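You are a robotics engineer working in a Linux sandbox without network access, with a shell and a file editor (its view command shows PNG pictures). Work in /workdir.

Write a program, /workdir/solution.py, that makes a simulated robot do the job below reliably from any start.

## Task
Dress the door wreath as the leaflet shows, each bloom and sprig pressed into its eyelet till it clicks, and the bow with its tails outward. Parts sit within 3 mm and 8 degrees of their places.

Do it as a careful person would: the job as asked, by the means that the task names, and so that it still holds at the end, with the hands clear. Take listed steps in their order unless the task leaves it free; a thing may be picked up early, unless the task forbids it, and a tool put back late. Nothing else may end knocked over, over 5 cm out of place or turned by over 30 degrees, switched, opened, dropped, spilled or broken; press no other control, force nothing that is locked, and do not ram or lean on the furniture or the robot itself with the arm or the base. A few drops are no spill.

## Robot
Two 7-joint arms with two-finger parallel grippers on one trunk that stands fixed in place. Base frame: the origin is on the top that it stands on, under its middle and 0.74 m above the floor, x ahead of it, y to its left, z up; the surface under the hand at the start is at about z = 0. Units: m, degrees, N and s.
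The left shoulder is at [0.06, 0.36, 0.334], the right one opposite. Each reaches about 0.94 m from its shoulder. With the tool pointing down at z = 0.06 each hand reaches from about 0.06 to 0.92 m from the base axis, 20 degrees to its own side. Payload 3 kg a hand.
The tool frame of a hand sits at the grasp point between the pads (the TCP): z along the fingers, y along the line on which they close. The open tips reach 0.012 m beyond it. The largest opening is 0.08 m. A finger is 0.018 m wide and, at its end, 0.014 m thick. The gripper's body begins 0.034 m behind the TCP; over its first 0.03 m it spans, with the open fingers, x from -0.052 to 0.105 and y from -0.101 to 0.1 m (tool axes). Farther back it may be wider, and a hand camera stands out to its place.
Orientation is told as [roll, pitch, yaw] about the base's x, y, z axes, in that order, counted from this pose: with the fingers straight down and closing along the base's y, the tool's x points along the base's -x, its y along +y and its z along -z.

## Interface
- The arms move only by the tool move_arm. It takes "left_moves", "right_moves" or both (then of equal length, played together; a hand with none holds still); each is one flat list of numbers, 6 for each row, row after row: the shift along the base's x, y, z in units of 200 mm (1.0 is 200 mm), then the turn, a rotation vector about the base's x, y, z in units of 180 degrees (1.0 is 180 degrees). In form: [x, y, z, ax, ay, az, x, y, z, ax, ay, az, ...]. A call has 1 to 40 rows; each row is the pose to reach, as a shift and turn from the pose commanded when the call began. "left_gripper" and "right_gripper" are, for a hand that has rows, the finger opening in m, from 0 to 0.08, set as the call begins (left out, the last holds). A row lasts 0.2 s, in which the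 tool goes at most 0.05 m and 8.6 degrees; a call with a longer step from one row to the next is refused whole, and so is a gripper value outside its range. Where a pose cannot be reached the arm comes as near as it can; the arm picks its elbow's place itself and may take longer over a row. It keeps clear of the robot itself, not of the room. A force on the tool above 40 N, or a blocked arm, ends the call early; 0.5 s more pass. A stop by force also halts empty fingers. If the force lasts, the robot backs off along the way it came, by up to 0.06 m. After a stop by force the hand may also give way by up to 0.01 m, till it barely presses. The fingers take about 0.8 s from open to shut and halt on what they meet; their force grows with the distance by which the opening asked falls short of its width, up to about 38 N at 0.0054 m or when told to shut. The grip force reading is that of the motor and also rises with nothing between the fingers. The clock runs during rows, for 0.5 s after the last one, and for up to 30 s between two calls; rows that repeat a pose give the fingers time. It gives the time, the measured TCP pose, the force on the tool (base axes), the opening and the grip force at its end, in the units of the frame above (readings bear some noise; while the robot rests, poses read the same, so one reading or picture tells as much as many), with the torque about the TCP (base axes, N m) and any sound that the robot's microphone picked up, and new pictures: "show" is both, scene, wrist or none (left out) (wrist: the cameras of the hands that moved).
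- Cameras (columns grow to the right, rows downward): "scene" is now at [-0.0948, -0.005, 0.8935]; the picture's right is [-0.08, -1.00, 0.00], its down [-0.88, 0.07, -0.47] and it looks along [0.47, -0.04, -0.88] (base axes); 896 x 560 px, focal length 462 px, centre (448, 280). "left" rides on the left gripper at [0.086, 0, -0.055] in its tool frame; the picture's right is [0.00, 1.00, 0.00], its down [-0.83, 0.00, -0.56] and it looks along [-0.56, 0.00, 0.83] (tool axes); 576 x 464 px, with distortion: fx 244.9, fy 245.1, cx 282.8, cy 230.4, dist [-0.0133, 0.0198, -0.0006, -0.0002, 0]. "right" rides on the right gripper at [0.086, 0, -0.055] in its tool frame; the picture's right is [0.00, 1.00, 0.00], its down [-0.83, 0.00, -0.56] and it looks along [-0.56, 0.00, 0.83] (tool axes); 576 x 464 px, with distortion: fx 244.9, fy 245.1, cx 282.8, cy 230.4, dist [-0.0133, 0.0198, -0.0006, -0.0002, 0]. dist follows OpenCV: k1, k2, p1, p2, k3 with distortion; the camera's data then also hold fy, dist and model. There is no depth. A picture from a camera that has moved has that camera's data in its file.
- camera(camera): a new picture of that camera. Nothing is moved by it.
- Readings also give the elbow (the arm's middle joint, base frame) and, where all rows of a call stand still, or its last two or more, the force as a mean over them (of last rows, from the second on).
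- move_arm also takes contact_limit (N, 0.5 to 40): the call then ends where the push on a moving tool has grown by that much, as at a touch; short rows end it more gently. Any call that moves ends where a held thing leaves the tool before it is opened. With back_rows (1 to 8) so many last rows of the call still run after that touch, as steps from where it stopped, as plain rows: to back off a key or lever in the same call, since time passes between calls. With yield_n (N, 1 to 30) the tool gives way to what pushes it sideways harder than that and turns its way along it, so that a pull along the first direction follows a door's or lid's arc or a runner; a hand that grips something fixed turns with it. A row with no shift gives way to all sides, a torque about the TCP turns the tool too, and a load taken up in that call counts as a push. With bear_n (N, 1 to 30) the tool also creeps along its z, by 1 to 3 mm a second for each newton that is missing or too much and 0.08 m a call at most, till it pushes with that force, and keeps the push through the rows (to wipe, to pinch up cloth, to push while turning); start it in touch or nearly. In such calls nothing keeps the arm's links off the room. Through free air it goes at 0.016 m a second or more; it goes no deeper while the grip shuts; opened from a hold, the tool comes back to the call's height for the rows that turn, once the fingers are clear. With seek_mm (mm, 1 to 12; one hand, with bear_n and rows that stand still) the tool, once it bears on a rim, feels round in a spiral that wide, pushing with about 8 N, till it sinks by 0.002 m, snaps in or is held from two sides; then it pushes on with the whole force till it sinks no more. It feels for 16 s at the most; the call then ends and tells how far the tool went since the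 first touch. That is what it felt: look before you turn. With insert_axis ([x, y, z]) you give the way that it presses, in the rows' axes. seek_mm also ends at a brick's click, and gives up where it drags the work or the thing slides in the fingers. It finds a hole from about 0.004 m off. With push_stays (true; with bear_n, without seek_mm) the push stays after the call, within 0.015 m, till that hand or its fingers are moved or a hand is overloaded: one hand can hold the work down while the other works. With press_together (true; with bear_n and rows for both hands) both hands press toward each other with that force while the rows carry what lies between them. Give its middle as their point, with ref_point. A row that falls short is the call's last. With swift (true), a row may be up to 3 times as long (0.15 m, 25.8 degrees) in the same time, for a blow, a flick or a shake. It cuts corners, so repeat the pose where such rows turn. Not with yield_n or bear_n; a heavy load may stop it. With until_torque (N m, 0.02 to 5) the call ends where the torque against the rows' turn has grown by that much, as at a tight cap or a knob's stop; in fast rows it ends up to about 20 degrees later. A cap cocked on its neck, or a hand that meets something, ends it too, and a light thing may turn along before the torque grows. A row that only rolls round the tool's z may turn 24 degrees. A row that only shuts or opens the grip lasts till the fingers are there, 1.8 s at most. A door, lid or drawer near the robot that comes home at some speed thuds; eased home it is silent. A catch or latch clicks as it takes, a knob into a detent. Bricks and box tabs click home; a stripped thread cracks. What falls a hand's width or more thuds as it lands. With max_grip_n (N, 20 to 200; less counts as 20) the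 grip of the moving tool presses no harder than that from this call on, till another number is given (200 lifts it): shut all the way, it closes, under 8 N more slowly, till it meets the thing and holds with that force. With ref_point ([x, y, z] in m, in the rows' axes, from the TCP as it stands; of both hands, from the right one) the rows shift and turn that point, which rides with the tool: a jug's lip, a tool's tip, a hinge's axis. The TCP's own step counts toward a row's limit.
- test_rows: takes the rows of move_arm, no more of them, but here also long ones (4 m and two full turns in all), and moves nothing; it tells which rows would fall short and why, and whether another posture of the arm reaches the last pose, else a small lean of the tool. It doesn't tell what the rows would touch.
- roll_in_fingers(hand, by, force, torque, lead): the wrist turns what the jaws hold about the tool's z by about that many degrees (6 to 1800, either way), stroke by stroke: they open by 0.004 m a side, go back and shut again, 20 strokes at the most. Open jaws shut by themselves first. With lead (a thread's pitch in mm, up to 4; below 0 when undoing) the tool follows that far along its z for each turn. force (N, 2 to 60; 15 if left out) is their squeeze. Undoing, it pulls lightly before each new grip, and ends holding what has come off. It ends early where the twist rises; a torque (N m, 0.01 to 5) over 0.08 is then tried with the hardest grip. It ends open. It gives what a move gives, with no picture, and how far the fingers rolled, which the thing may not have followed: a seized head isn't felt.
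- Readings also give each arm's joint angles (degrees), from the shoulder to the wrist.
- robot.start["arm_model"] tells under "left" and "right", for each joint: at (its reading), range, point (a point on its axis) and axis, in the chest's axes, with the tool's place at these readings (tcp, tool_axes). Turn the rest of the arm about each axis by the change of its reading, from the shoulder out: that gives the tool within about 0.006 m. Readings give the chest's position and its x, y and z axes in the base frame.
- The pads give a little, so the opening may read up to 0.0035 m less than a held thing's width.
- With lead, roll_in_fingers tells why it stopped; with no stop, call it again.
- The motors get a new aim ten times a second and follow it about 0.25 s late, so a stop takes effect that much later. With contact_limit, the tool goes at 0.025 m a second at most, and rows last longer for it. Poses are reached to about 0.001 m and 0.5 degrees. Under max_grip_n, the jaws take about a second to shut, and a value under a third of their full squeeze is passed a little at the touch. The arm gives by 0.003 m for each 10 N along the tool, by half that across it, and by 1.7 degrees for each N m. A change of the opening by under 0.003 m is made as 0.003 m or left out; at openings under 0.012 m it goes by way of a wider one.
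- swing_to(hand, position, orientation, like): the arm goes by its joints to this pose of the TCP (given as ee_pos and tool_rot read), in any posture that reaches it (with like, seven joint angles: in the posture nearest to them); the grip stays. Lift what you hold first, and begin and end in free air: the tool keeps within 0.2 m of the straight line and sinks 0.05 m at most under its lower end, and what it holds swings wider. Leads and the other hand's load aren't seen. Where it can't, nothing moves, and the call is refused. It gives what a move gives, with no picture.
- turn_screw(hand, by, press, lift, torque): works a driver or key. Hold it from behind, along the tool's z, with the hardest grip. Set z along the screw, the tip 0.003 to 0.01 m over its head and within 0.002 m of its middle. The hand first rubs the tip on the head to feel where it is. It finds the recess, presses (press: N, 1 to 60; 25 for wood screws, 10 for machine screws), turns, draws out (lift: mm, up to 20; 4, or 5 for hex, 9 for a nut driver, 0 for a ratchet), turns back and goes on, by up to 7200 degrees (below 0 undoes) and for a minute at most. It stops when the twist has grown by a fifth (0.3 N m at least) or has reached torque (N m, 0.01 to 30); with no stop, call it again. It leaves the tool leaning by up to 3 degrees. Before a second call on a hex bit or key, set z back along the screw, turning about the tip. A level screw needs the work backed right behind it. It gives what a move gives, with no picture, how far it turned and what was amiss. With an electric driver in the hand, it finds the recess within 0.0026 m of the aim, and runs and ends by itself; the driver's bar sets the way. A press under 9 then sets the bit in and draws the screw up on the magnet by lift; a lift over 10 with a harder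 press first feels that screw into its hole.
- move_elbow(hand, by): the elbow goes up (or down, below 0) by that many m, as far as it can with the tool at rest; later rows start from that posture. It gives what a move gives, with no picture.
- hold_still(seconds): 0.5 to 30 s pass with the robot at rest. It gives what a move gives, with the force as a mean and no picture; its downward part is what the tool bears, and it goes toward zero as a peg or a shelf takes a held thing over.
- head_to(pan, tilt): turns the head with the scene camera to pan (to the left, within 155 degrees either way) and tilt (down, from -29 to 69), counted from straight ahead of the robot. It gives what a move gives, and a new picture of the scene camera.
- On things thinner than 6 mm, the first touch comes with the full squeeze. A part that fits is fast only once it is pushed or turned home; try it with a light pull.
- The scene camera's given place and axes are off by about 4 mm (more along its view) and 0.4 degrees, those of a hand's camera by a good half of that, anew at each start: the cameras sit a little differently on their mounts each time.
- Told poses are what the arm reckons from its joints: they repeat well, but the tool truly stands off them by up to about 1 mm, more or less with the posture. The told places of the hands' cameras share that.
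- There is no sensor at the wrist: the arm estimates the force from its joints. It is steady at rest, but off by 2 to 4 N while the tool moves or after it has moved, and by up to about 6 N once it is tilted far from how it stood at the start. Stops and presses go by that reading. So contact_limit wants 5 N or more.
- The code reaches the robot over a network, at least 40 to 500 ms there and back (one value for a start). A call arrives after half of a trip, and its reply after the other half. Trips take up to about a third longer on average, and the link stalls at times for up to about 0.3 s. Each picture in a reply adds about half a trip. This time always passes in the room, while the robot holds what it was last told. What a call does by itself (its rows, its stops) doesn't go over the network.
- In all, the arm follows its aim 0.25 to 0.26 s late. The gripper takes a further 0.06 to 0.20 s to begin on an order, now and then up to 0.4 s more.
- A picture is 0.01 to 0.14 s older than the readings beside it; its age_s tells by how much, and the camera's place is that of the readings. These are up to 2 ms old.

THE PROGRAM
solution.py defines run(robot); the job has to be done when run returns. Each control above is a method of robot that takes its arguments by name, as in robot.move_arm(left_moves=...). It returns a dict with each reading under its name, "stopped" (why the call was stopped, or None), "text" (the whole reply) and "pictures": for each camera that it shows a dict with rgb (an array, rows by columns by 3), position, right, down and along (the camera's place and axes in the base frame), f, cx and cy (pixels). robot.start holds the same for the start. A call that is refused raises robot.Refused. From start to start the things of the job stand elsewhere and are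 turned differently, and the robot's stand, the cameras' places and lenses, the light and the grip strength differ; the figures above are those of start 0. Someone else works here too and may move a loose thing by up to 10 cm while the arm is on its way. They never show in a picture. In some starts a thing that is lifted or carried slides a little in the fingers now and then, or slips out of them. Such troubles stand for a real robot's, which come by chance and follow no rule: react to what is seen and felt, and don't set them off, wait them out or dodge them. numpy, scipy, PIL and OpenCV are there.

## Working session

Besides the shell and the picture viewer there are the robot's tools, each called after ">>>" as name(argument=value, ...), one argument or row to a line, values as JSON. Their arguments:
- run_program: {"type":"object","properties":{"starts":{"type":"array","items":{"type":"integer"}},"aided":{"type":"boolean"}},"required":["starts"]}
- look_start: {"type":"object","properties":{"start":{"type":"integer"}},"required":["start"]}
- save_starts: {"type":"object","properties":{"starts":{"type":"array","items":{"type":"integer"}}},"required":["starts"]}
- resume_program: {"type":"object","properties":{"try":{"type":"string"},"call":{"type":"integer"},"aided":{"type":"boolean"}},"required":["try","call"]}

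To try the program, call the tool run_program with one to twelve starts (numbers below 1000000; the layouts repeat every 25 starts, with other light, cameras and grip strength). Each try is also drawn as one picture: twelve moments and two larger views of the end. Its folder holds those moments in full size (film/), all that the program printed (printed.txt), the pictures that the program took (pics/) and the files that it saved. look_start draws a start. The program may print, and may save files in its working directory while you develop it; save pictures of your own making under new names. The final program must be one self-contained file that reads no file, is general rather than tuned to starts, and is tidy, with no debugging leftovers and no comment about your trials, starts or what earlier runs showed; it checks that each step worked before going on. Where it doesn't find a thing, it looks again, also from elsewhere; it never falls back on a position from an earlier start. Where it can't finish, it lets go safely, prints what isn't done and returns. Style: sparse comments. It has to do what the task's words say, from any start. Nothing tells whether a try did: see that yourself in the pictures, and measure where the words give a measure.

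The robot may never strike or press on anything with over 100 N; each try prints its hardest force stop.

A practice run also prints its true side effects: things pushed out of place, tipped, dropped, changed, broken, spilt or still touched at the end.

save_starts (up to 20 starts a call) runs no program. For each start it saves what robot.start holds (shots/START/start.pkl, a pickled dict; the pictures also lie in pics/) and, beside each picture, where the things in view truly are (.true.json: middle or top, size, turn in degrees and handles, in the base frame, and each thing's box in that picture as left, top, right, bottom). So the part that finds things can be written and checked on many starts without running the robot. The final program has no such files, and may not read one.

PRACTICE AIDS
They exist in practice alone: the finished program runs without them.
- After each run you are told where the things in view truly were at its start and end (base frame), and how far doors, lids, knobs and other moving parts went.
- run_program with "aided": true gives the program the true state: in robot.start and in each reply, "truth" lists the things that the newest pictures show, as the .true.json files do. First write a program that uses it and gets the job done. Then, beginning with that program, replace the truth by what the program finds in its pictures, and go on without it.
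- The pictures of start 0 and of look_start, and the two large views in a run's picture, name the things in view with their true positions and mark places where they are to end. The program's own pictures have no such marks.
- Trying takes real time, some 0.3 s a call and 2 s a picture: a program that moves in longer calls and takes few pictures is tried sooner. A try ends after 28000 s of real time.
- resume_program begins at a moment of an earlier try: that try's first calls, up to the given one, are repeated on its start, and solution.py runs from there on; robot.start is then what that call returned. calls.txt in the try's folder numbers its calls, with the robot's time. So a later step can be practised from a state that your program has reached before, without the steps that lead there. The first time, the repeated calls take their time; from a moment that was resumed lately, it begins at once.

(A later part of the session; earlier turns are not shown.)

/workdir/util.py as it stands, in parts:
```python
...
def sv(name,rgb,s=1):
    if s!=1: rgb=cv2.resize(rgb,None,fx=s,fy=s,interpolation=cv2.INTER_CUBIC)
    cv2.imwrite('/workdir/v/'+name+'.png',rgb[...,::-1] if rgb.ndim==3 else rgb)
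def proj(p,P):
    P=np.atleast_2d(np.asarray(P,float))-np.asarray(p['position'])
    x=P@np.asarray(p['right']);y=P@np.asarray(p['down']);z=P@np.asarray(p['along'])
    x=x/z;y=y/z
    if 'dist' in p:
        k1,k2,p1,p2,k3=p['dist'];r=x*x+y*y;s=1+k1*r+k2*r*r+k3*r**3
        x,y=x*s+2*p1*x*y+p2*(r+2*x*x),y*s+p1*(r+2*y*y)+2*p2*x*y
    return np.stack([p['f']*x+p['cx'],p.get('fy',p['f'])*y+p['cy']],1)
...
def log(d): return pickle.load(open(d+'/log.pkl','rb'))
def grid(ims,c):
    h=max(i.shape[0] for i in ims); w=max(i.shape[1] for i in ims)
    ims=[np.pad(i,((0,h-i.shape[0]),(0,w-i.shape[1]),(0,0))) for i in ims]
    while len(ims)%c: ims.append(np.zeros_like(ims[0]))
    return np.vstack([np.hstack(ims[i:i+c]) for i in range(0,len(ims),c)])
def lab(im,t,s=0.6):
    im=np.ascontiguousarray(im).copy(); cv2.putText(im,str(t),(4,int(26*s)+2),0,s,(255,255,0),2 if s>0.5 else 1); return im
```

>>> run_program(
  starts=[1,9,14,15,18,19,20,21,22,23],
  aided=true,
)

```text
start 1: the program ran to its end; ended at 58 s after 30 calls; force stops 0; side effects: none; picture: runs/017_start1/film.png
truly, at the start (base frame, m): wreath ring middle [0.353, -0.166, 0.01], turned -90.0 degrees; leaf sprig middle [0.334, 0.182, 0.025], turned -86.0 degrees; wreath rose middle [0.257, -0.378, 0.027], turned -90.0 degrees; pompom flower middle [0.329, -0.522, 0.025], turned -90.0 degrees; wreath rose middle [0.271, 0.033, 0.027], turned -86.0 degrees; leaf sprig middle [0.41, 0.114, 0.025], turned -86.0 degrees; wreath rose middle [0.329, -0.45, 0.027], turned -90.0 degrees; pompom flower middle [0.18, 0.16, 0.019], turned 38.0 degrees; wreath rose middle [0.406, 0.186, 0.027], turned -86.0 degrees; leaf sprig middle [0.329, -0.378, 0.025], turned -90.0 degrees; wreath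 rose middle [0.135, 0.071, 0.021], turned -49.0 degrees; pompom flower middle [0.343, 0.038, 0.025], turned -86.0 degrees; wreath rose middle [0.257, -0.522, 0.027], turned -90.0 degrees; leaf sprig middle [0.436, -0.556, 0.024], turned 17.0 degrees; wreath rose middle [0.339, 0.11, 0.027], turned -86.0 degrees; wreath rose middle [0.401, -0.378, 0.027], turned -90.0 degrees
truly, at the end (base frame, m): wreath ring middle [0.353, -0.166, 0.01], turned -90.0 degrees; leaf sprig middle [0.334, 0.182, 0.025], turned -86.0 degrees; wreath rose middle [0.257, -0.378, 0.027], turned -90.0 degrees; pompom flower middle [0.329, -0.522, 0.025], turned -90.0 degrees; wreath rose middle [0.271, 0.033, 0.027], turned -86.0 degrees; leaf sprig middle [0.41, 0.114, 0.025], turned -86.0 degrees; wreath rose middle [0.329, -0.45, 0.027], turned -90.0 degrees; pompom flower middle [0.18, 0.16, 0.019], turned 38.0 degrees; wreath rose middle [0.406, 0.186, 0.027], turned -86.0 degrees; leaf sprig middle [0.329, -0.378, 0.025], turned -90.0 degrees; wreath rose middle [0.135, 0.071, 0.021], turned -49.0 degrees; pompom flower middle [0.343, 0.038, 0.025], turned -86.0 degrees; wreath rose middle [0.257, -0.522, 0.027], turned -90.0 degrees; leaf sprig middle [0.436, -0.556, 0.024], turned 17.0 degrees; wreath rose middle [0.339, 0.11, 0.027], turned -86.0 degrees; pompom flower middle [0.17, -0.47, 0.019], turned -107.0 degrees
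   #22 posture off [-27.   3.   0. 152.  -0.  25.  63.] [-7.  0.  7.  0. -1. -0.  0.]

start 9: the program ran to its end; ended at 74 s after 39 calls; force stops 0; side effects: none; picture: runs/017_start9/film.png
truly, at the start (base frame, m): wreath ring middle [0.35, 0.011, 0.01], turned -90.0 degrees; leaf sprig middle [0.348, 0.412, 0.013], turned -14.0 degrees; wreath rose middle [0.257, -0.178, 0.027], turned -90.0 degrees; pompom flower middle [0.329, -0.322, 0.025], turned -90.0 degrees; wreath rose middle [0.254, 0.227, 0.027], turned -93.0 degrees; leaf sprig middle [0.401, 0.291, 0.025], turned -93.0 degrees; wreath rose middle [0.329, -0.25, 0.027], turned -90.0 degrees; pompom flower middle [0.18, 0.331, 0.014], turned -109.0 degrees; wreath rose middle [0.404, 0.363, 0.027], turned -93.0 degrees; leaf sprig middle [0.329, -0.178, 0.025], turned -90.0 degrees; wreath rose middle [0.261, 0.37, 0.027], turned -93.0 degrees; pompom flower middle [0.325, 0.223, 0.025], turned -93.0 degrees; wreath rose middle [0.257, -0.322, 0.027], turned -90.0 degrees; leaf sprig middle [0.401, -0.25, 0.025], turned -90.0 degrees; wreath rose middle [0.329, 0.295, 0.027], turned -93.0 degrees; pompom flower middle [0.183, -0.23, 0.019], turned 140.0 degrees
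truly, at the end (base frame, m): wreath ring middle [0.35, 0.011, 0.01], turned -90.0 degrees; wreath rose middle [0.257, -0.178, 0.027], turned -90.0 degrees; pompom flower middle [0.329, -0.322, 0.025], turned -90.0 degrees; wreath rose middle [0.254, 0.227, 0.027], turned -93.0 degrees; leaf sprig middle [0.401, 0.291, 0.025], turned -93.0 degrees; wreath rose middle [0.329, -0.25, 0.027], turned -90.0 degrees; pompom flower middle [0.18, 0.331, 0.014], turned -109.0 degrees; leaf sprig middle [0.329, -0.178, 0.025], turned -90.0 degrees; wreath rose middle [0.261, 0.37, 0.027], turned -93.0 degrees; pompom flower middle [0.325, 0.223, 0.025], turned -93.0 degrees; wreath rose middle [0.257, -0.322, 0.027], turned -90.0 degrees; leaf sprig middle [0.401, -0.25, 0.025], turned -90.0 degrees; wreath rose middle [0.329, 0.295, 0.027], turned -93.0 degrees; pompom flower middle [0.183, -0.23, 0.019], turned 140.0 degrees; wreath rose middle [0.401, -0.178, 0.027], turned -90.0 degrees; wreath bow middle [0.463, 0.288, 0.021], turned -93.0 degrees

start 14: the program ran to its end; ended at 99 s after 50 calls; force stops 0; side effects: none; picture: runs/017_start14/film.png
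truly, at the start (base frame, m): wreath ring middle [0.365, -0.085, 0.01], turned -92.0 degrees; leaf sprig middle [0.336, 0.323, 0.013], turned -18.0 degrees; wreath rose middle [0.268, -0.284, 0.027], turned -90.0 degrees; pompom flower middle [0.34, -0.428, 0.025], turned -90.0 degrees; wreath rose middle [0.257, 0.128, 0.027], turned -90.0 degrees; leaf sprig middle [0.401, 0.2, 0.025], turned -90.0 degrees; wreath rose middle [0.34, -0.356, 0.027], turned -90.0 degrees; pompom flower middle [0.257, 0.2, 0.025], turned -90.0 degrees; wreath rose middle [0.401, 0.272, 0.027], turned -90.0 degrees; leaf sprig middle [0.34, -0.284, 0.025], turned -90.0 degrees; wreath rose middle [0.11, 0.198, 0.021], turned -76.0 degrees; pompom flower middle [0.329, 0.128, 0.025], turned -90.0 degrees; wreath rose middle [0.268, -0.428, 0.027], turned -90.0 degrees; leaf sprig middle [0.412, -0.356, 0.025], turned -90.0 degrees; wreath rose middle [0.329, 0.2, 0.027], turned -90.0 degrees; pompom flower middle [0.176, -0.304, 0.019], turned 62.0 degrees
truly, at the end (base frame, m): wreath ring middle [0.365, -0.085, 0.01], turned -92.0 degrees; leaf sprig middle [0.336, 0.323, 0.013], turned -18.0 degrees; wreath rose middle [0.268, -0.284, 0.027], turned -90.0 degrees; pompom flower middle [0.34, -0.428, 0.025], turned -90.0 degrees; wreath rose middle [0.257, 0.128, 0.027], turned -90.0 degrees; leaf sprig middle [0.401, 0.2, 0.025], turned -90.0 degrees; wreath rose middle [0.34, -0.356, 0.027], turned -90.0 degrees; pompom flower middle [0.257, 0.2, 0.025], turned -90.0 degrees; wreath rose middle [0.401, 0.272, 0.027], turned -90.0 degrees; leaf sprig middle [0.34, -0.284, 0.025], turned -90.0 degrees; wreath rose middle [0.11, 0.198, 0.021], turned -76.0 degrees; pompom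 flower middle [0.329, 0.128, 0.025], turned -90.0 degrees; wreath rose middle [0.268, -0.428, 0.027], turned -90.0 degrees; leaf sprig middle [0.412, -0.356, 0.025], turned -90.0 degrees; wreath rose middle [0.329, 0.2, 0.027], turned -90.0 degrees; pompom flower middle [0.176, -0.304, 0.019], turned 62.0 degrees
   #18 posture off [ 49.  -1.   4.  94.  21.  91. -12.] [-4.  0.  4. -0.  0.  0. -0.]
   #19 posture off [ 49.  12.   4.  94.  19.  87. -12.] [-5.  0.  5.  0. -1. -0.  1.]
   #28 posture off [-74. -64.  85. 170.  80.  65. -33.] [ 1.  5. -1.  0. -2. -4.  1.]

start 15: the program ran to its end; ended at 61 s after 30 calls; force stops 0; side effects: none; picture: runs/017_start15/film.png
truly, at the start (base frame, m): wreath ring middle [0.342, 0.112, 0.01], turned 90.0 degrees; leaf sprig middle [0.329, 0.472, 0.025], turned -90.0 degrees; wreath rose middle [0.266, -0.082, 0.027], turned -92.0 degrees; pompom flower middle [0.333, -0.229, 0.025], turned -92.0 degrees; wreath rose middle [0.257, 0.328, 0.027], turned -90.0 degrees; leaf sprig middle [0.401, 0.4, 0.025], turned -90.0 degrees; wreath rose middle [0.336, -0.157, 0.027], turned -92.0 degrees; wreath rose middle [0.401, 0.472, 0.027], turned -90.0 degrees; leaf sprig middle [0.338, -0.085, 0.025], turned -92.0 degrees; wreath rose middle [0.257, 0.472, 0.027], turned -90.0 degrees; pompom flower middle [0.329, 0.328, 0.025], turned -90.0 degrees; wreath rose middle [0.168, -0.191, 0.021], turned -106.0 degrees; leaf sprig middle [0.408, -0.159, 0.025], turned -92.0 degrees; wreath rose middle [0.329, 0.4, 0.027], turned -90.0 degrees; pompom flower middle [0.189, -0.106, 0.019], turned -178.0 degrees; wreath rose middle [0.41, -0.087, 0.027], turned -92.0 degrees
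truly, at the end (base frame, m): wreath ring middle [0.342, 0.112, 0.01], turned 90.0 degrees; leaf sprig middle [0.329, 0.472, 0.025], turned -90.0 degrees; wreath rose middle [0.266, -0.082, 0.027], turned -92.0 degrees; pompom flower middle [0.333, -0.229, 0.025], turned -92.0 degrees; wreath rose middle [0.257, 0.328, 0.027], turned -90.0 degrees; wreath rose middle [0.336, -0.157, 0.027], turned -92.0 degrees; pompom flower middle [0.177, 0.425, 0.019], turned 60.0 degrees; wreath rose middle [0.401, 0.472, 0.027], turned -90.0 degrees; leaf sprig middle [0.338, -0.085, 0.025], turned -92.0 degrees; wreath rose middle [0.257, 0.472, 0.027], turned -90.0 degrees; wreath rose middle [0.168, -0.191, 0.021], turned -106.0 degrees; leaf sprig middle [0.408, -0.159, 0.025], turned -92.0 degrees; wreath rose middle [0.329, 0.4, 0.027], turned -90.0 degrees; pompom flower middle [0.189, -0.106, 0.019], turned -178.0 degrees; wreath rose middle [0.41, -0.087, 0.027], turned -92.0 degrees; bloom board middle [0.365, 0.4, 0.009], turned -90.0 degrees

start 18: the program ran to its end; ended at 81 s after 39 calls; force stops 0; side effects: none; picture: runs/017_start18/film.png
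truly, at the start (base frame, m): wreath ring middle [0.33, 0.027, 0.01], turned -85.0 degrees; leaf sprig middle [0.329, 0.372, 0.025], turned -90.0 degrees; wreath rose middle [0.257, -0.178, 0.027], turned -90.0 degrees; pompom flower middle [0.329, -0.322, 0.025], turned -90.0 degrees; wreath rose middle [0.257, 0.228, 0.027], turned -90.0 degrees; leaf sprig middle [0.401, 0.3, 0.025], turned -90.0 degrees; wreath rose middle [0.329, -0.25, 0.027], turned -90.0 degrees; pompom flower middle [0.257, 0.3, 0.025], turned -90.0 degrees; wreath rose middle [0.401, 0.372, 0.027], turned -90.0 degrees; leaf sprig middle [0.329, -0.178, 0.025], turned -90.0 degrees; wreath rose middle [0.175, 0.325, 0.021], turned -134.0 degrees; pompom flower middle [0.329, 0.228, 0.025], turned -90.0 degrees; wreath rose middle [0.167, -0.273, 0.021], turned -88.0 degrees; leaf sprig middle [0.404, -0.37, 0.013], turned 165.0 degrees; wreath rose middle [0.329, 0.3, 0.027], turned -90.0 degrees; pompom flower middle [0.19, -0.199, 0.019], turned 27.0 degrees
truly, at the end (base frame, m): wreath ring middle [0.33, 0.027, 0.01], turned -85.0 degrees; wreath rose middle [0.257, -0.178, 0.027], turned -90.0 degrees; pompom flower middle [0.329, -0.322, 0.025], turned -90.0 degrees; wreath rose middle [0.257, 0.228, 0.027], turned -90.0 degrees; leaf sprig middle [0.401, 0.3, 0.025], turned -90.0 degrees; wreath rose middle [0.329, -0.25, 0.027], turned -90.0 degrees; pompom flower middle [0.257, 0.3, 0.025], turned -90.0 degrees; leaf sprig middle [0.329, -0.178, 0.025], turned -90.0 degrees; wreath rose middle [0.175, 0.325, 0.021], turned -134.0 degrees; pompom flower middle [0.329, 0.228, 0.025], turned -90.0 degrees; wreath rose middle [0.167, -0.273, 0.021], turned -88.0 degrees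; leaf sprig middle [0.404, -0.37, 0.013], turned 165.0 degrees; wreath rose middle [0.329, 0.3, 0.027], turned -90.0 degrees; pompom flower middle [0.19, -0.199, 0.019], turned 27.0 degrees; wreath rose middle [0.401, -0.178, 0.027], turned -90.0 degrees; wreath bow middle [0.526, 0.376, 0.011], turned 90.0 degrees
   #11 REFUSED swing_to it found no way there; nothing moved [ 28.  59.  60.  91. -56.  64. -18.]
   #30 posture off [ 62.  74.   7.  31.  -7.  75. -84.] [-2.  1.  8. -1. -8.  1.  1.]
   #34 posture off [ 38.  -2.  20. 124.  -0.  38. -18.] [ 4.  0. -4. -0. -0.  0.  0.]

start 19: the program ran to its end; ended at 108 s after 49 calls; force stops 0; side effects: none; picture: runs/017_start19/film.png
truly, at the start (base frame, m): wreath ring middle [0.362, 0.03, 0.01], turned -92.0 degrees; leaf sprig middle [0.299, 0.469, 0.018], turned -167.0 degrees; wreath rose middle [0.257, -0.178, 0.027], turned -90.0 degrees; pompom flower middle [0.329, -0.322, 0.025], turned -90.0 degrees; wreath rose middle [0.257, 0.228, 0.027], turned -90.0 degrees; leaf sprig middle [0.401, 0.3, 0.025], turned -90.0 degrees; wreath rose middle [0.329, -0.25, 0.027], turned -90.0 degrees; pompom flower middle [0.157, 0.252, 0.019], turned 9.0 degrees; wreath rose middle [0.401, 0.372, 0.027], turned -90.0 degrees; leaf sprig middle [0.329, -0.178, 0.025], turned -90.0 degrees; wreath rose middle [0.084, 0.189, 0.021], turned -128.0 degrees; pompom flower middle [0.329, 0.228, 0.025], turned -90.0 degrees; wreath rose middle [0.257, -0.322, 0.027], turned -90.0 degrees; leaf sprig middle [0.401, -0.25, 0.025], turned -90.0 degrees; wreath rose middle [0.329, 0.3, 0.027], turned -90.0 degrees; pompom flower middle [0.172, -0.277, 0.019], turned 172.0 degrees
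truly, at the end (base frame, m): wreath ring middle [0.362, 0.03, 0.01], turned -92.0 degrees; leaf sprig middle [0.299, 0.469, 0.018], turned -167.0 degrees; wreath rose middle [0.257, -0.178, 0.027], turned -90.0 degrees; pompom flower middle [0.329, -0.322, 0.025], turned -90.0 degrees; wreath rose middle [0.257, 0.228, 0.027], turned -90.0 degrees; leaf sprig middle [0.401, 0.3, 0.025], turned -90.0 degrees; wreath rose middle [0.329, -0.25, 0.027], turned -90.0 degrees; pompom flower middle [0.157, 0.252, 0.019], turned 9.0 degrees; leaf sprig middle [0.329, -0.178, 0.025], turned -90.0 degrees; wreath rose middle [0.084, 0.189, 0.021], turned -128.0 degrees; pompom flower middle [0.329, 0.228, 0.025], turned -90.0 degrees; wreath rose middle [0.257, -0.322, 0.027], turned -90.0 degrees; leaf sprig middle [0.401, -0.25, 0.025], turned -90.0 degrees; wreath rose middle [0.329, 0.3, 0.027], turned -90.0 degrees; pompom flower middle [0.172, -0.277, 0.019], turned 172.0 degrees; wreath rose middle [0.401, -0.178, 0.027], turned -90.0 degrees
   #7 posture off [ 42.   3.  14. 116. -10. 111. -48.] [-5.  0.  5. -0. -0.  0.  0.]

start 20: the program ran to its end; ended at 57 s after 32 calls; force stops 0; side effects: none; picture: runs/017_start20/film.png
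truly, at the start (base frame, m): wreath ring middle [0.371, 0.133, 0.01], turned -90.0 degrees; leaf sprig middle [0.321, 0.568, 0.018], turned 42.0 degrees; wreath rose middle [0.257, -0.078, 0.027], turned -90.0 degrees; pompom flower middle [0.329, -0.222, 0.025], turned -90.0 degrees; wreath rose middle [0.262, 0.323, 0.027], turned -89.0 degrees; leaf sprig middle [0.406, 0.396, 0.025], turned -89.0 degrees; wreath rose middle [0.329, -0.15, 0.027], turned -90.0 degrees; pompom flower middle [0.262, 0.395, 0.025], turned -89.0 degrees; wreath rose middle [0.405, 0.468, 0.027], turned -89.0 degrees; leaf sprig middle [0.329, -0.078, 0.025], turned -90.0 degrees; pompom flower middle [0.334, 0.324, 0.025], turned -89.0 degrees; wreath rose middle [0.257, -0.222, 0.027], turned -90.0 degrees; leaf sprig middle [0.401, -0.15, 0.025], turned -90.0 degrees; wreath rose middle [0.334, 0.396, 0.027], turned -89.0 degrees; pompom flower middle [0.183, -0.126, 0.019], turned -84.0 degrees; wreath rose middle [0.401, -0.078, 0.027], turned -90.0 degrees
truly, at the end (base frame, m): wreath ring middle [0.371, 0.133, 0.01], turned -90.0 degrees; leaf sprig middle [0.321, 0.568, 0.018], turned 42.0 degrees; wreath rose middle [0.257, -0.078, 0.027], turned -90.0 degrees; pompom flower middle [0.329, -0.222, 0.025], turned -90.0 degrees; wreath rose middle [0.262, 0.323, 0.027], turned -89.0 degrees; wreath rose middle [0.329, -0.15, 0.027], turned -90.0 degrees; pompom flower middle [0.262, 0.395, 0.025], turned -89.0 degrees; wreath rose middle [0.405, 0.468, 0.027], turned -89.0 degrees; leaf sprig middle [0.329, -0.078, 0.025], turned -90.0 degrees; pompom flower middle [0.334, 0.324, 0.025], turned -89.0 degrees; wreath rose middle [0.257, -0.222, 0.027], turned -90.0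 degrees; leaf sprig middle [0.401, -0.15, 0.025], turned -90.0 degrees; wreath rose middle [0.334, 0.396, 0.027], turned -89.0 degrees; pompom flower middle [0.183, -0.126, 0.019], turned -84.0 degrees; wreath rose middle [0.401, -0.078, 0.027], turned -90.0 degrees; wreath bow middle [0.502, 0.402, 0.022], turned -98.0 degrees
   #16 posture off [ 30.  -3.  12. 135.  -4.  20.  61.] [-8. -0.  8.  0.  1. -0. -1.]

start 21: the program ran to its end; ended at 80 s after 39 calls; force stops 0; side effects: none; picture: runs/017_start21/film.png
truly, at the start (base frame, m): wreath ring middle [0.308, -0.226, 0.01], turned -89.0 degrees; leaf sprig middle [0.281, 0.155, 0.025], turned -158.0 degrees; wreath rose middle [0.213, -0.434, 0.027], turned -92.0 degrees; pompom flower middle [0.279, -0.581, 0.025], turned -92.0 degrees; wreath rose middle [0.207, -0.022, 0.027], turned -90.0 degrees; leaf sprig middle [0.476, 0.144, 0.013], turned -59.0 degrees; wreath rose middle [0.282, -0.509, 0.027], turned -92.0 degrees; pompom flower middle [0.109, 0.018, 0.019], turned -122.0 degrees; wreath rose middle [0.351, 0.122, 0.027], turned -90.0 degrees; leaf sprig middle [0.285, -0.437, 0.025], turned -92.0 degrees; wreath rose middle [0.207, 0.122, 0.027], turned -90.0 degrees; pompom flower middle [0.279, -0.022, 0.025], turned -90.0 degrees; wreath rose middle [0.207, -0.578, 0.027], turned -92.0 degrees; leaf sprig middle [0.354, -0.512, 0.025], turned -92.0 degrees; wreath rose middle [0.279, 0.05, 0.027], turned -90.0 degrees; wreath rose middle [0.357, -0.44, 0.027], turned -92.0 degrees
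truly, at the end (base frame, m): wreath ring middle [0.308, -0.226, 0.01], turned -89.0 degrees; leaf sprig middle [0.281, 0.155, 0.025], turned -158.0 degrees; wreath rose middle [0.213, -0.434, 0.027], turned -92.0 degrees; pompom flower middle [0.279, -0.581, 0.025], turned -92.0 degrees; wreath rose middle [0.207, -0.022, 0.027], turned -90.0 degrees; leaf sprig middle [0.476, 0.144, 0.013], turned -59.0 degrees; wreath rose middle [0.282, -0.509, 0.027], turned -92.0 degrees; pompom flower middle [0.109, 0.018, 0.019], turned -122.0 degrees; wreath rose middle [0.351, 0.122, 0.027], turned -90.0 degrees; leaf sprig middle [0.285, -0.437, 0.025], turned -92.0 degrees; wreath rose middle [0.207, 0.122, 0.027], turned -90.0 degrees; pompom flower middle [0.279, -0.022, 0.025], turned -90.0 degrees; wreath rose middle [0.207, -0.578, 0.027], turned -92.0 degrees; leaf sprig middle [0.354, -0.512, 0.025], turned -92.0 degrees; wreath rose middle [0.279, 0.05, 0.027], turned -90.0 degrees; pompom flower middle [0.121, -0.479, 0.019], turned -65.0 degrees
   #14 posture off [  -1.    6.   19.  158.  -39.   -4. -153.] [-3.  0.  2. -1. -6.  1.  5.]

start 22: the program ran to its end; ended at 52 s after 27 calls; force stops 0; side effects: none; picture: runs/017_start22/film.png
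truly, at the start (base frame, m): wreath ring middle [0.354, 0.121, 0.01], turned -88.0 degrees; leaf sprig middle [0.329, 0.472, 0.025], turned -90.0 degrees; wreath rose middle [0.255, -0.089, 0.027], turned -87.0 degrees; pompom flower middle [0.334, -0.229, 0.025], turned -87.0 degrees; wreath rose middle [0.257, 0.328, 0.027], turned -90.0 degrees; leaf sprig middle [0.401, 0.4, 0.025], turned -90.0 degrees; wreath rose middle [0.331, -0.158, 0.027], turned -87.0 degrees; wreath rose middle [0.401, 0.472, 0.027], turned -90.0 degrees; leaf sprig middle [0.327, -0.086, 0.025], turned -87.0 degrees; wreath rose middle [0.257, 0.472, 0.027], turned -90.0 degrees; pompom flower middle [0.329, 0.328, 0.025], turned -90.0 degrees; wreath rose middle [0.174, -0.136, 0.021], turned -119.0 degrees; leaf sprig middle [0.403, -0.154, 0.025], turned -87.0 degrees; wreath rose middle [0.329, 0.4, 0.027], turned -90.0 degrees; pompom flower middle [0.259, -0.161, 0.025], turned -87.0 degrees; wreath rose middle [0.399, -0.082, 0.027], turned -87.0 degrees
truly, at the end (base frame, m): wreath ring middle [0.354, 0.121, 0.01], turned -88.0 degrees; leaf sprig middle [0.329, 0.472, 0.025], turned -90.0 degrees; wreath rose middle [0.255, -0.089, 0.027], turned -87.0 degrees; pompom flower middle [0.334, -0.229, 0.025], turned -87.0 degrees; wreath rose middle [0.257, 0.328, 0.027], turned -90.0 degrees; wreath rose middle [0.331, -0.158, 0.027], turned -87.0 degrees; wreath rose middle [0.401, 0.472, 0.027], turned -90.0 degrees; leaf sprig middle [0.327, -0.086, 0.025], turned -87.0 degrees; wreath rose middle [0.257, 0.472, 0.027], turned -90.0 degrees; pompom flower middle [0.329, 0.328, 0.025], turned -90.0 degrees; wreath rose middle [0.174, -0.136, 0.021], turned -119.0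 degrees; leaf sprig middle [0.403, -0.154, 0.025], turned -87.0 degrees; wreath rose middle [0.329, 0.4, 0.027], turned -90.0 degrees; pompom flower middle [0.259, -0.161, 0.025], turned -87.0 degrees; wreath rose middle [0.399, -0.082, 0.027], turned -87.0 degrees; bloom board middle [0.365, 0.4, 0.009], turned -90.0 degrees

start 23: the program ran to its end; ended at 65 s after 30 calls; force stops 0; side effects: none; picture: runs/017_start23/film.png
truly, at the start (base frame, m): wreath ring middle [0.358, -0.079, 0.01], turned 3.0 degrees; leaf sprig middle [0.34, 0.322, 0.013], turned 68.0 degrees; wreath rose middle [0.268, -0.287, 0.027], turned -89.0 degrees; pompom flower middle [0.343, -0.43, 0.025], turned -89.0 degrees; wreath rose middle [0.257, 0.128, 0.027], turned -90.0 degrees; leaf sprig middle [0.401, 0.2, 0.025], turned -90.0 degrees; wreath rose middle [0.341, -0.358, 0.027], turned -89.0 degrees; pompom flower middle [0.117, 0.208, 0.019], turned 118.0 degrees; wreath rose middle [0.401, 0.272, 0.027], turned -90.0 degrees; leaf sprig middle [0.34, -0.286, 0.025], turned -89.0 degrees; wreath rose middle [0.257, 0.272, 0.027], turned -90.0 degrees; pompom flower middle [0.329, 0.128, 0.025], turned -90.0 degrees; wreath rose middle [0.271, -0.431, 0.027], turned -89.0 degrees; leaf sprig middle [0.413, -0.356, 0.025], turned -89.0 degrees; wreath rose middle [0.329, 0.2, 0.027], turned -90.0 degrees; pompom flower middle [0.171, -0.311, 0.019], turned -155.0 degrees
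truly, at the end (base frame, m): wreath ring middle [0.358, -0.079, 0.01], turned 3.0 degrees; leaf sprig middle [0.34, 0.322, 0.013], turned 68.0 degrees; wreath rose middle [0.268, -0.287, 0.027], turned -89.0 degrees; pompom flower middle [0.343, -0.43, 0.025], turned -89.0 degrees; wreath rose middle [0.257, 0.128, 0.027], turned -90.0 degrees; leaf sprig middle [0.401, 0.2, 0.025], turned -90.0 degrees; wreath rose middle [0.341, -0.358, 0.027], turned -89.0 degrees; pompom flower middle [0.117, 0.208, 0.019], turned 118.0 degrees; wreath rose middle [0.401, 0.272, 0.027], turned -90.0 degrees; leaf sprig middle [0.34, -0.286, 0.025], turned -89.0 degrees; wreath rose middle [0.257, 0.272, 0.027], turned -90.0 degrees; pompom flower middle [0.329, 0.128, 0.025], turned -90.0 degrees; wreath rose middle [0.271, -0.431, 0.027], turned -89.0 degrees; leaf sprig middle [0.413, -0.356, 0.025], turned -89.0 degrees; wreath rose middle [0.329, 0.2, 0.027], turned -90.0 degrees; pompom flower middle [0.171, -0.311, 0.019], turned -155.0 degrees
```

```bash
cd /workdir && cat >> util.py <<'E'
def datasets(): return sorted(glob.glob('/workdir/runs/01[67]_*'),key=lambda d:int(d.split('start')[1]))
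def views(d):
    out={}
    for t,o in log(d):
        if isinstance(t,tuple): out.setdefault(tuple(t[1]['centre']),(t[1],[]))[1].append(o)
    return list(out.values())
def crop(p,P,r=0.04,n=150):
    u=proj(p,P)[0];s=p['f']*r/((np.array(P)-p['position'])@p['along'])
    M=np.array([[2*s/n,0,u[0]-s],[0,2*s/n,u[1]-s]])
    return cv2.warpAffine(p['rgb'],M,(n,n),flags=cv2.INTER_CUBIC|cv2.WARP_INVERSE_MAP)
E
cat > t.py <<'E'
from util import *
ims=[]
for d in datasets():
    for t,os_ in views(d):
        if 'bow' in t['name'] and (t['tilt']>1 or t['centre'][2]!=0.021 or d.endswith('t9')):
            print(d[-8:],t['centre'],t['tilt'],t['yaw'],t['foot_top_z'],len(os_))
            row=[lab(crop(list(o['pictures'].values())[0],t['centre'],0.055,200),d.split('start')[1]) for o in os_]
            ims+=row+[np.zeros((200,200,3),np.uint8)]*(3-len(row))
sv('a',grid(ims,6))
E
python t.py
```

```text
6_start6 [0.519, 0.162, 0.02] 56 -116.0 [-0.009, 0.048] 2
_start11 [0.481, 0.108, 0.024] 90 -57.0 [0.0, 0.048] 3
```

View /workdir/v/a.png

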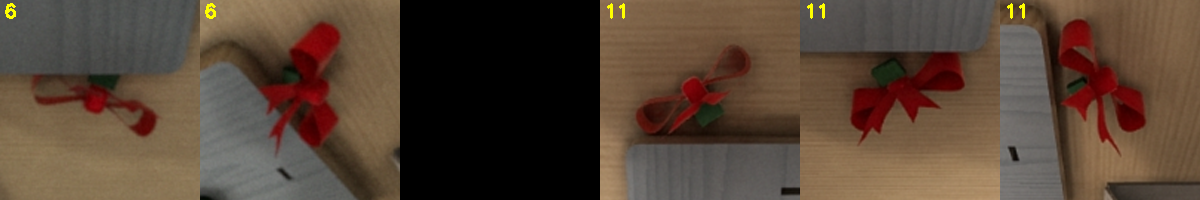

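```bash
cd /workdir && cat > t.py <<'E'
from util import *
rows=[]
for d in datasets():
    L=log(d);ps=[L[0][1]['pictures']['scene'],L[1][1]['pictures']['left'],L[1][1]['pictures']['right']]
    T={tuple(t['centre']):t for _,o in L for t in o['truth']}
    P=[t for t in T.values() if 'pompom' in t['name']]
    P.sort(key=lambda t:t['centre'][2]);row=[]
    for t in (P[0],P[-1]):
        for p in ps: row.append(crop(p,t['centre'],0.04,64))
    V=[(t,o) for t,o in views(d) if 'pompom' in t['name']]
    for t,o in V[:1]: row+=[crop(list(x['pictures'].values())[0],t['centre'],0.04,64) for x in o]
    row+=[np.zeros((64,64,3),np.uint8)]*(9-len(row));rows+=row
sv('a',grid(rows,18))
E
python t.py
```

```text
(no output)
```

View /workdir/v/a.png

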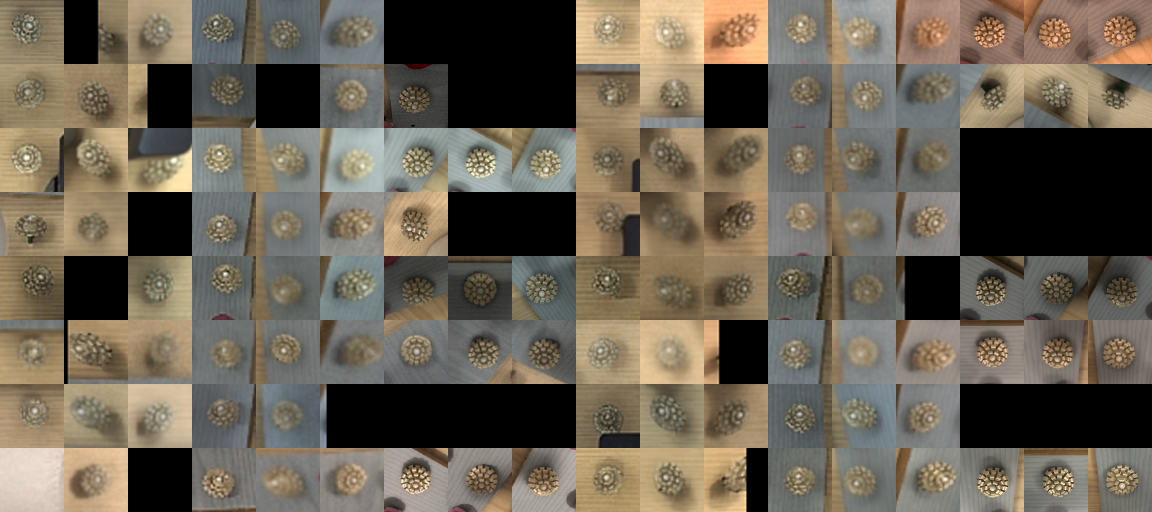

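```bash
cd /workdir && cat > t.py <<'E'
from util import *
import matplotlib
E
python t.py 2>&1 | tail -1; cat > t.py <<'E'
from util import *
def chroma(rgb):
    L=np.log(cv2.GaussianBlur(rgb.astype(np.float32),(0,0),1.0)+4);return np.stack([L[...,0]-L[...,1],L[...,1]-L[...,2]],-1)
ims=[]
for d in [datasets()[i] for i in (1,8,14)]:
    L=log(d);P=[L[0][1]['pictures']['scene'],L[1][1]['pictures']['left'],L[1][1]['pictures']['right']]+[list(o['pictures'].values())[0] for t,o in L[2:-1]][-3:]
    for p in P:
        c=chroma(p['rgb']).reshape(-1,2)
        H=np.histogram2d(c[:,1],c[:,0],200,[[-0.8,1.2],[-0.9,1.1]])[0][::-1]
        im=cv2.applyColorMap(np.uint8(np.clip(np.log1p(H)*35,0,255)),cv2.COLORMAP_INFERNO)[...,::-1].copy()
        im[120,:]=80;im[:,90]=80
        ims.append(np.vstack([cv2.resize(p['rgb'],(200,150),interpolation=cv2.INTER_AREA),im]))
sv('a',grid(ims,6))
E
python t.py
```

```text
ModuleNotFoundError: No module named 'matplotlib'
```

View /workdir/v/a.png

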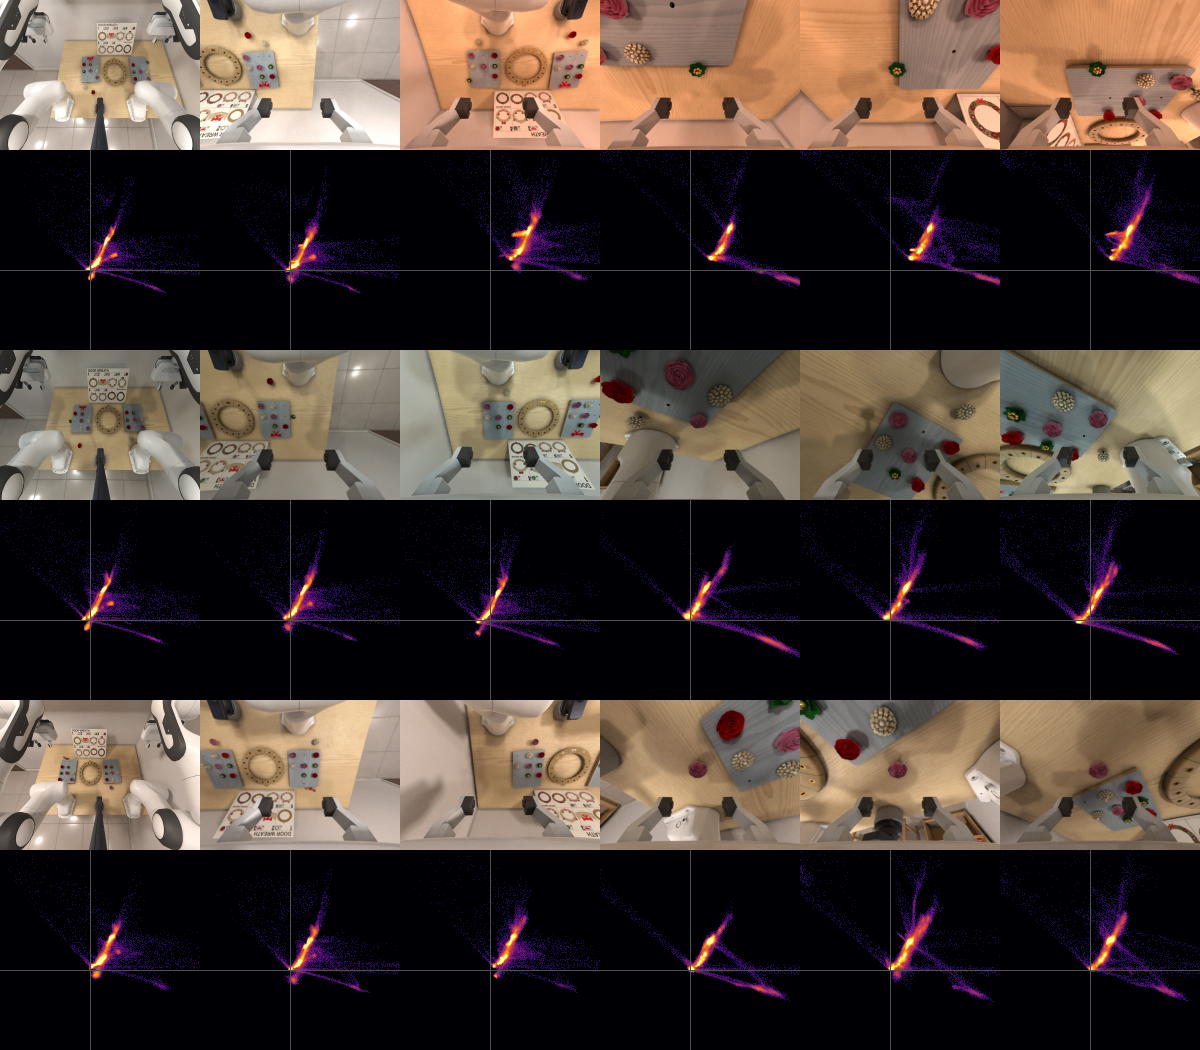

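```bash
cd /workdir && cat > t.py <<'E'
from util import *
def chroma(rgb):
    L=np.log(cv2.GaussianBlur(rgb.astype(np.float32),(0,0),0.7)+4);return np.stack([L[...,0]-L[...,1],L[...,1]-L[...,2],L[...,1]],-1)
def wood(p):
    g=np.array([(x,y,0) for x in np.arange(.12,.48,.006) for y in np.arange(-.42,.36,.006)])
    u=np.round(proj(p,g)).astype(int);H,W=p['rgb'].shape[:2];u=u[(u[:,0]>=0)&(u[:,0]<W)&(u[:,1]>=0)&(u[:,1]<H*.62+(W>600)*200)]
    c=chroma(p['rgb'])[u[:,1],u[:,0]];s=c[:,0]*.5+c[:,1];lo,hi=np.percentile(s,[55,82]);return np.median(c[(s>lo)&(s<hi)],0)
S={}
for d in datasets():
    L=log(d);W={'scene':wood(L[0][1]['pictures']['scene']),**{h:wood(L[1][1]['pictures'][h]) for h in('left','right')}}
    print(d[-7:],{k[0]:np.round(v,2).tolist() for k,v in W.items()})
    for tag,o in L:
        for h,p in o['pictures'].items():
            c=chroma(p['rgb'])-W[h];H,Wd=c.shape[:2]
            for t in o['truth']:
                P=np.array(t['centre'])+[0,0,.006];n=t['name'].split()[-1]
                if n=='ring': P=P+[0,0.1,0.004]
                if n=='board': P=P+[0.07,0.03,0]
                u=proj(p,P)[0];z=(P-p['position'])@p['along'];r=int(p['f']*(.011 if n not in('ring','bow') else .004)/z)
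                if not isinstance(tag,tuple) or z<0.05 or z>0.3 or u[0]<30 or u[0]>Wd-30 or u[1]<30 or u[1]>260: continue
                x,y=int(u[0]),int(u[1]);S.setdefault(n,[]).append(c[y-r:y+r+1,x-r:x+r+1].reshape(-1,3))
            if isinstance(tag,tuple): S.setdefault('all',[]).append(c[:260:3,::3].reshape(-1,3))
ims=[]
for n,v in S.items():
    if n=='leaflet': continue
    c=np.vstack(v);H=np.histogram2d(c[:,1],c[:,0],300,[[-1.2,1.8],[-1.8,2.7]])[0][::-1]
    im=cv2.applyColorMap(np.uint8(np.clip(np.log1p(H)/np.log1p(H.max())*255,0,255)),cv2.COLORMAP_INFERNO)[...,::-1].copy()
    for a in np.arange(-1.5,2.6,.5): im[:,int((a+1.8)/4.5*300)]|=np.uint8(90 if a==0 else 40)
    for b in np.arange(-1,1.6,.5): im[int((1.8-b)/3*300),:]|=np.uint8(90 if b==0 else 40)
    ims.append(lab(im,n));print(n,len(v),np.round(np.percentile(c,[10,50,90],axis=0).T,2).tolist())
sv('a',grid(ims,4))
E
python t.py
```

```text
_start0 {'s': [0.10000000149011612, 0.23000000417232513, 4.800000190734863], 'l': [0.11999999731779099, 0.25999999046325684, 4.78000020980835], 'r': [0.12999999523162842, 0.23999999463558197, 4.840000152587891]}
_start1 {'s': [0.17000000178813934, 0.30000001192092896, 4.980000019073486], 'l': [0.17000000178813934, 0.28999999165534973, 5.159999847412109], 'r': [0.38999998569488525, 0.4000000059604645, 4.940000057220459]}
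_start3 {'s': [0.12999999523162842, 0.28999999165534973, 4.809999942779541], 'l': [0.17000000178813934, 0.3199999928474426, 4.75], 'r': [0.15000000596046448, 0.2800000011920929, 5.03000020980835]}
_start4 {'s': [0.18000000715255737, 0.28999999165534973, 4.769999980926514], 'l': [0.15000000596046448, 0.2800000011920929, 4.989999771118164], 'r': [0.14000000059604645, 0.27000001072883606, 4.800000190734863]}
_start5 {'s': [0.14000000059604645, 0.30000001192092896, 4.960000038146973], 'l': [0.14000000059604645, 0.3100000023841858, 5.019999980926514], 'r': [0.10000000149011612, 0.28999999165534973, 5.170000076293945]}
_start6 {'s': [0.18000000715255737, 0.3100000023841858, 4.71999979019165], 'l': [0.1599999964237213, 0.2800000011920929, 4.809999942779541], 'r': [0.17000000178813934, 0.3100000023841858, 4.699999809265137]}
_start9 {'s': [0.15000000596046448, 0.2800000011920929, 4.840000152587891], 'l': [0.15000000596046448, 0.28999999165534973, 4.96999979019165], 'r': [0.1899999976158142, 0.3100000023841858, 4.900000095367432]}
start11 {'s': [0.20000000298023224, 0.30000001192092896, 4.820000171661377], 'l': [0.17000000178813934, 0.30000001192092896, 4.829999923706055], 'r': [0.20999999344348907, 0.3100000023841858, 4.789999961853027]}
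start14 {'s': [0.14000000059604645, 0.3100000023841858, 4.849999904632568], 'l': [0.1599999964237213, 0.33000001311302185, 4.809999942779541], 'r': [0.07999999821186066, 0.27000001072883606, 5.039999961853027]}
start15 {'s': [0.15000000596046448, 0.3400000035762787, 4.679999828338623], 'l': [0.17000000178813934, 0.33000001311302185, 4.789999961853027], 'r': [0.18000000715255737, 0.3199999928474426, 4.610000133514404]}
start18 {'s': [0.1599999964237213, 0.30000001192092896, 4.809999942779541], 'l': [0.18000000715255737, 0.3100000023841858, 4.820000171661377], 'r': [0.17000000178813934, 0.28999999165534973, 4.75]}
start19 {'s': [0.12999999523162842, 0.27000001072883606, 4.880000114440918], 'l': [0.1599999964237213, 0.28999999165534973, 5.110000133514404], 'r': [0.25, 0.3400000035762787, 4.96999979019165]}
start20 {'s': [0.17000000178813934, 0.25999999046325684, 4.679999828338623], 'l': [0.10000000149011612, 0.23000000417232513, 4.920000076293945], 'r': [0.12999999523162842, 0.2199999988079071, 4.869999885559082]}
start21 {'s': [0.12999999523162842, 0.27000001072883606, 4.610000133514404], 'l': [0.09000000357627869, 0.23999999463558197, 4.949999809265137], 'r': [0.17000000178813934, 0.28999999165534973, 4.840000152587891]}
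start22 {'s': [0.2199999988079071, 0.33000001311302185, 4.800000190734863], 'l': [0.20000000298023224, 0.30000001192092896, 5.0], 'r': [0.23000000417232513, 0.33000001311302185, 4.849999904632568]}
start23 {'s': [0.17000000178813934, 0.3499999940395355, 4.949999809265137], 'l': [0.1599999964237213, 0.33000001311302185, 4.989999771118164], 'r': [0.1899999976158142, 0.3400000035762787, 5.039999961853027]}
sprig 141 [[-1.53, -0.56, 0.14], [0.23, 0.71, 1.12], [-1.6, -0.95, -0.23]]
rose 224 [[0.5, 0.7, 2.71], [-0.6, -0.5, -0.33], [-3.4, -1.42, -0.85]]
all 138 [[-0.2, -0.03, 0.03], [-0.3, -0.05, 0.02], [-0.65, -0.1, 0.26]]
flower 105 [[-0.08, -0.05, -0.01], [-0.12, -0.05, 0.03], [-0.73, -0.29, 0.13]]
bow 7 [[0.09, 1.76, 2.65], [-0.84, -0.42, -0.02], [-2.95, -2.04, -0.37]]
board 7 [[-0.2, -0.18, -0.16], [-0.3, -0.28, -0.27], [-0.39, -0.22, -0.1]]
ring 12 [[-0.0, 0.04, 0.07], [-0.01, 0.04, 0.11], [-0.68, -0.38, -0.25]]
```

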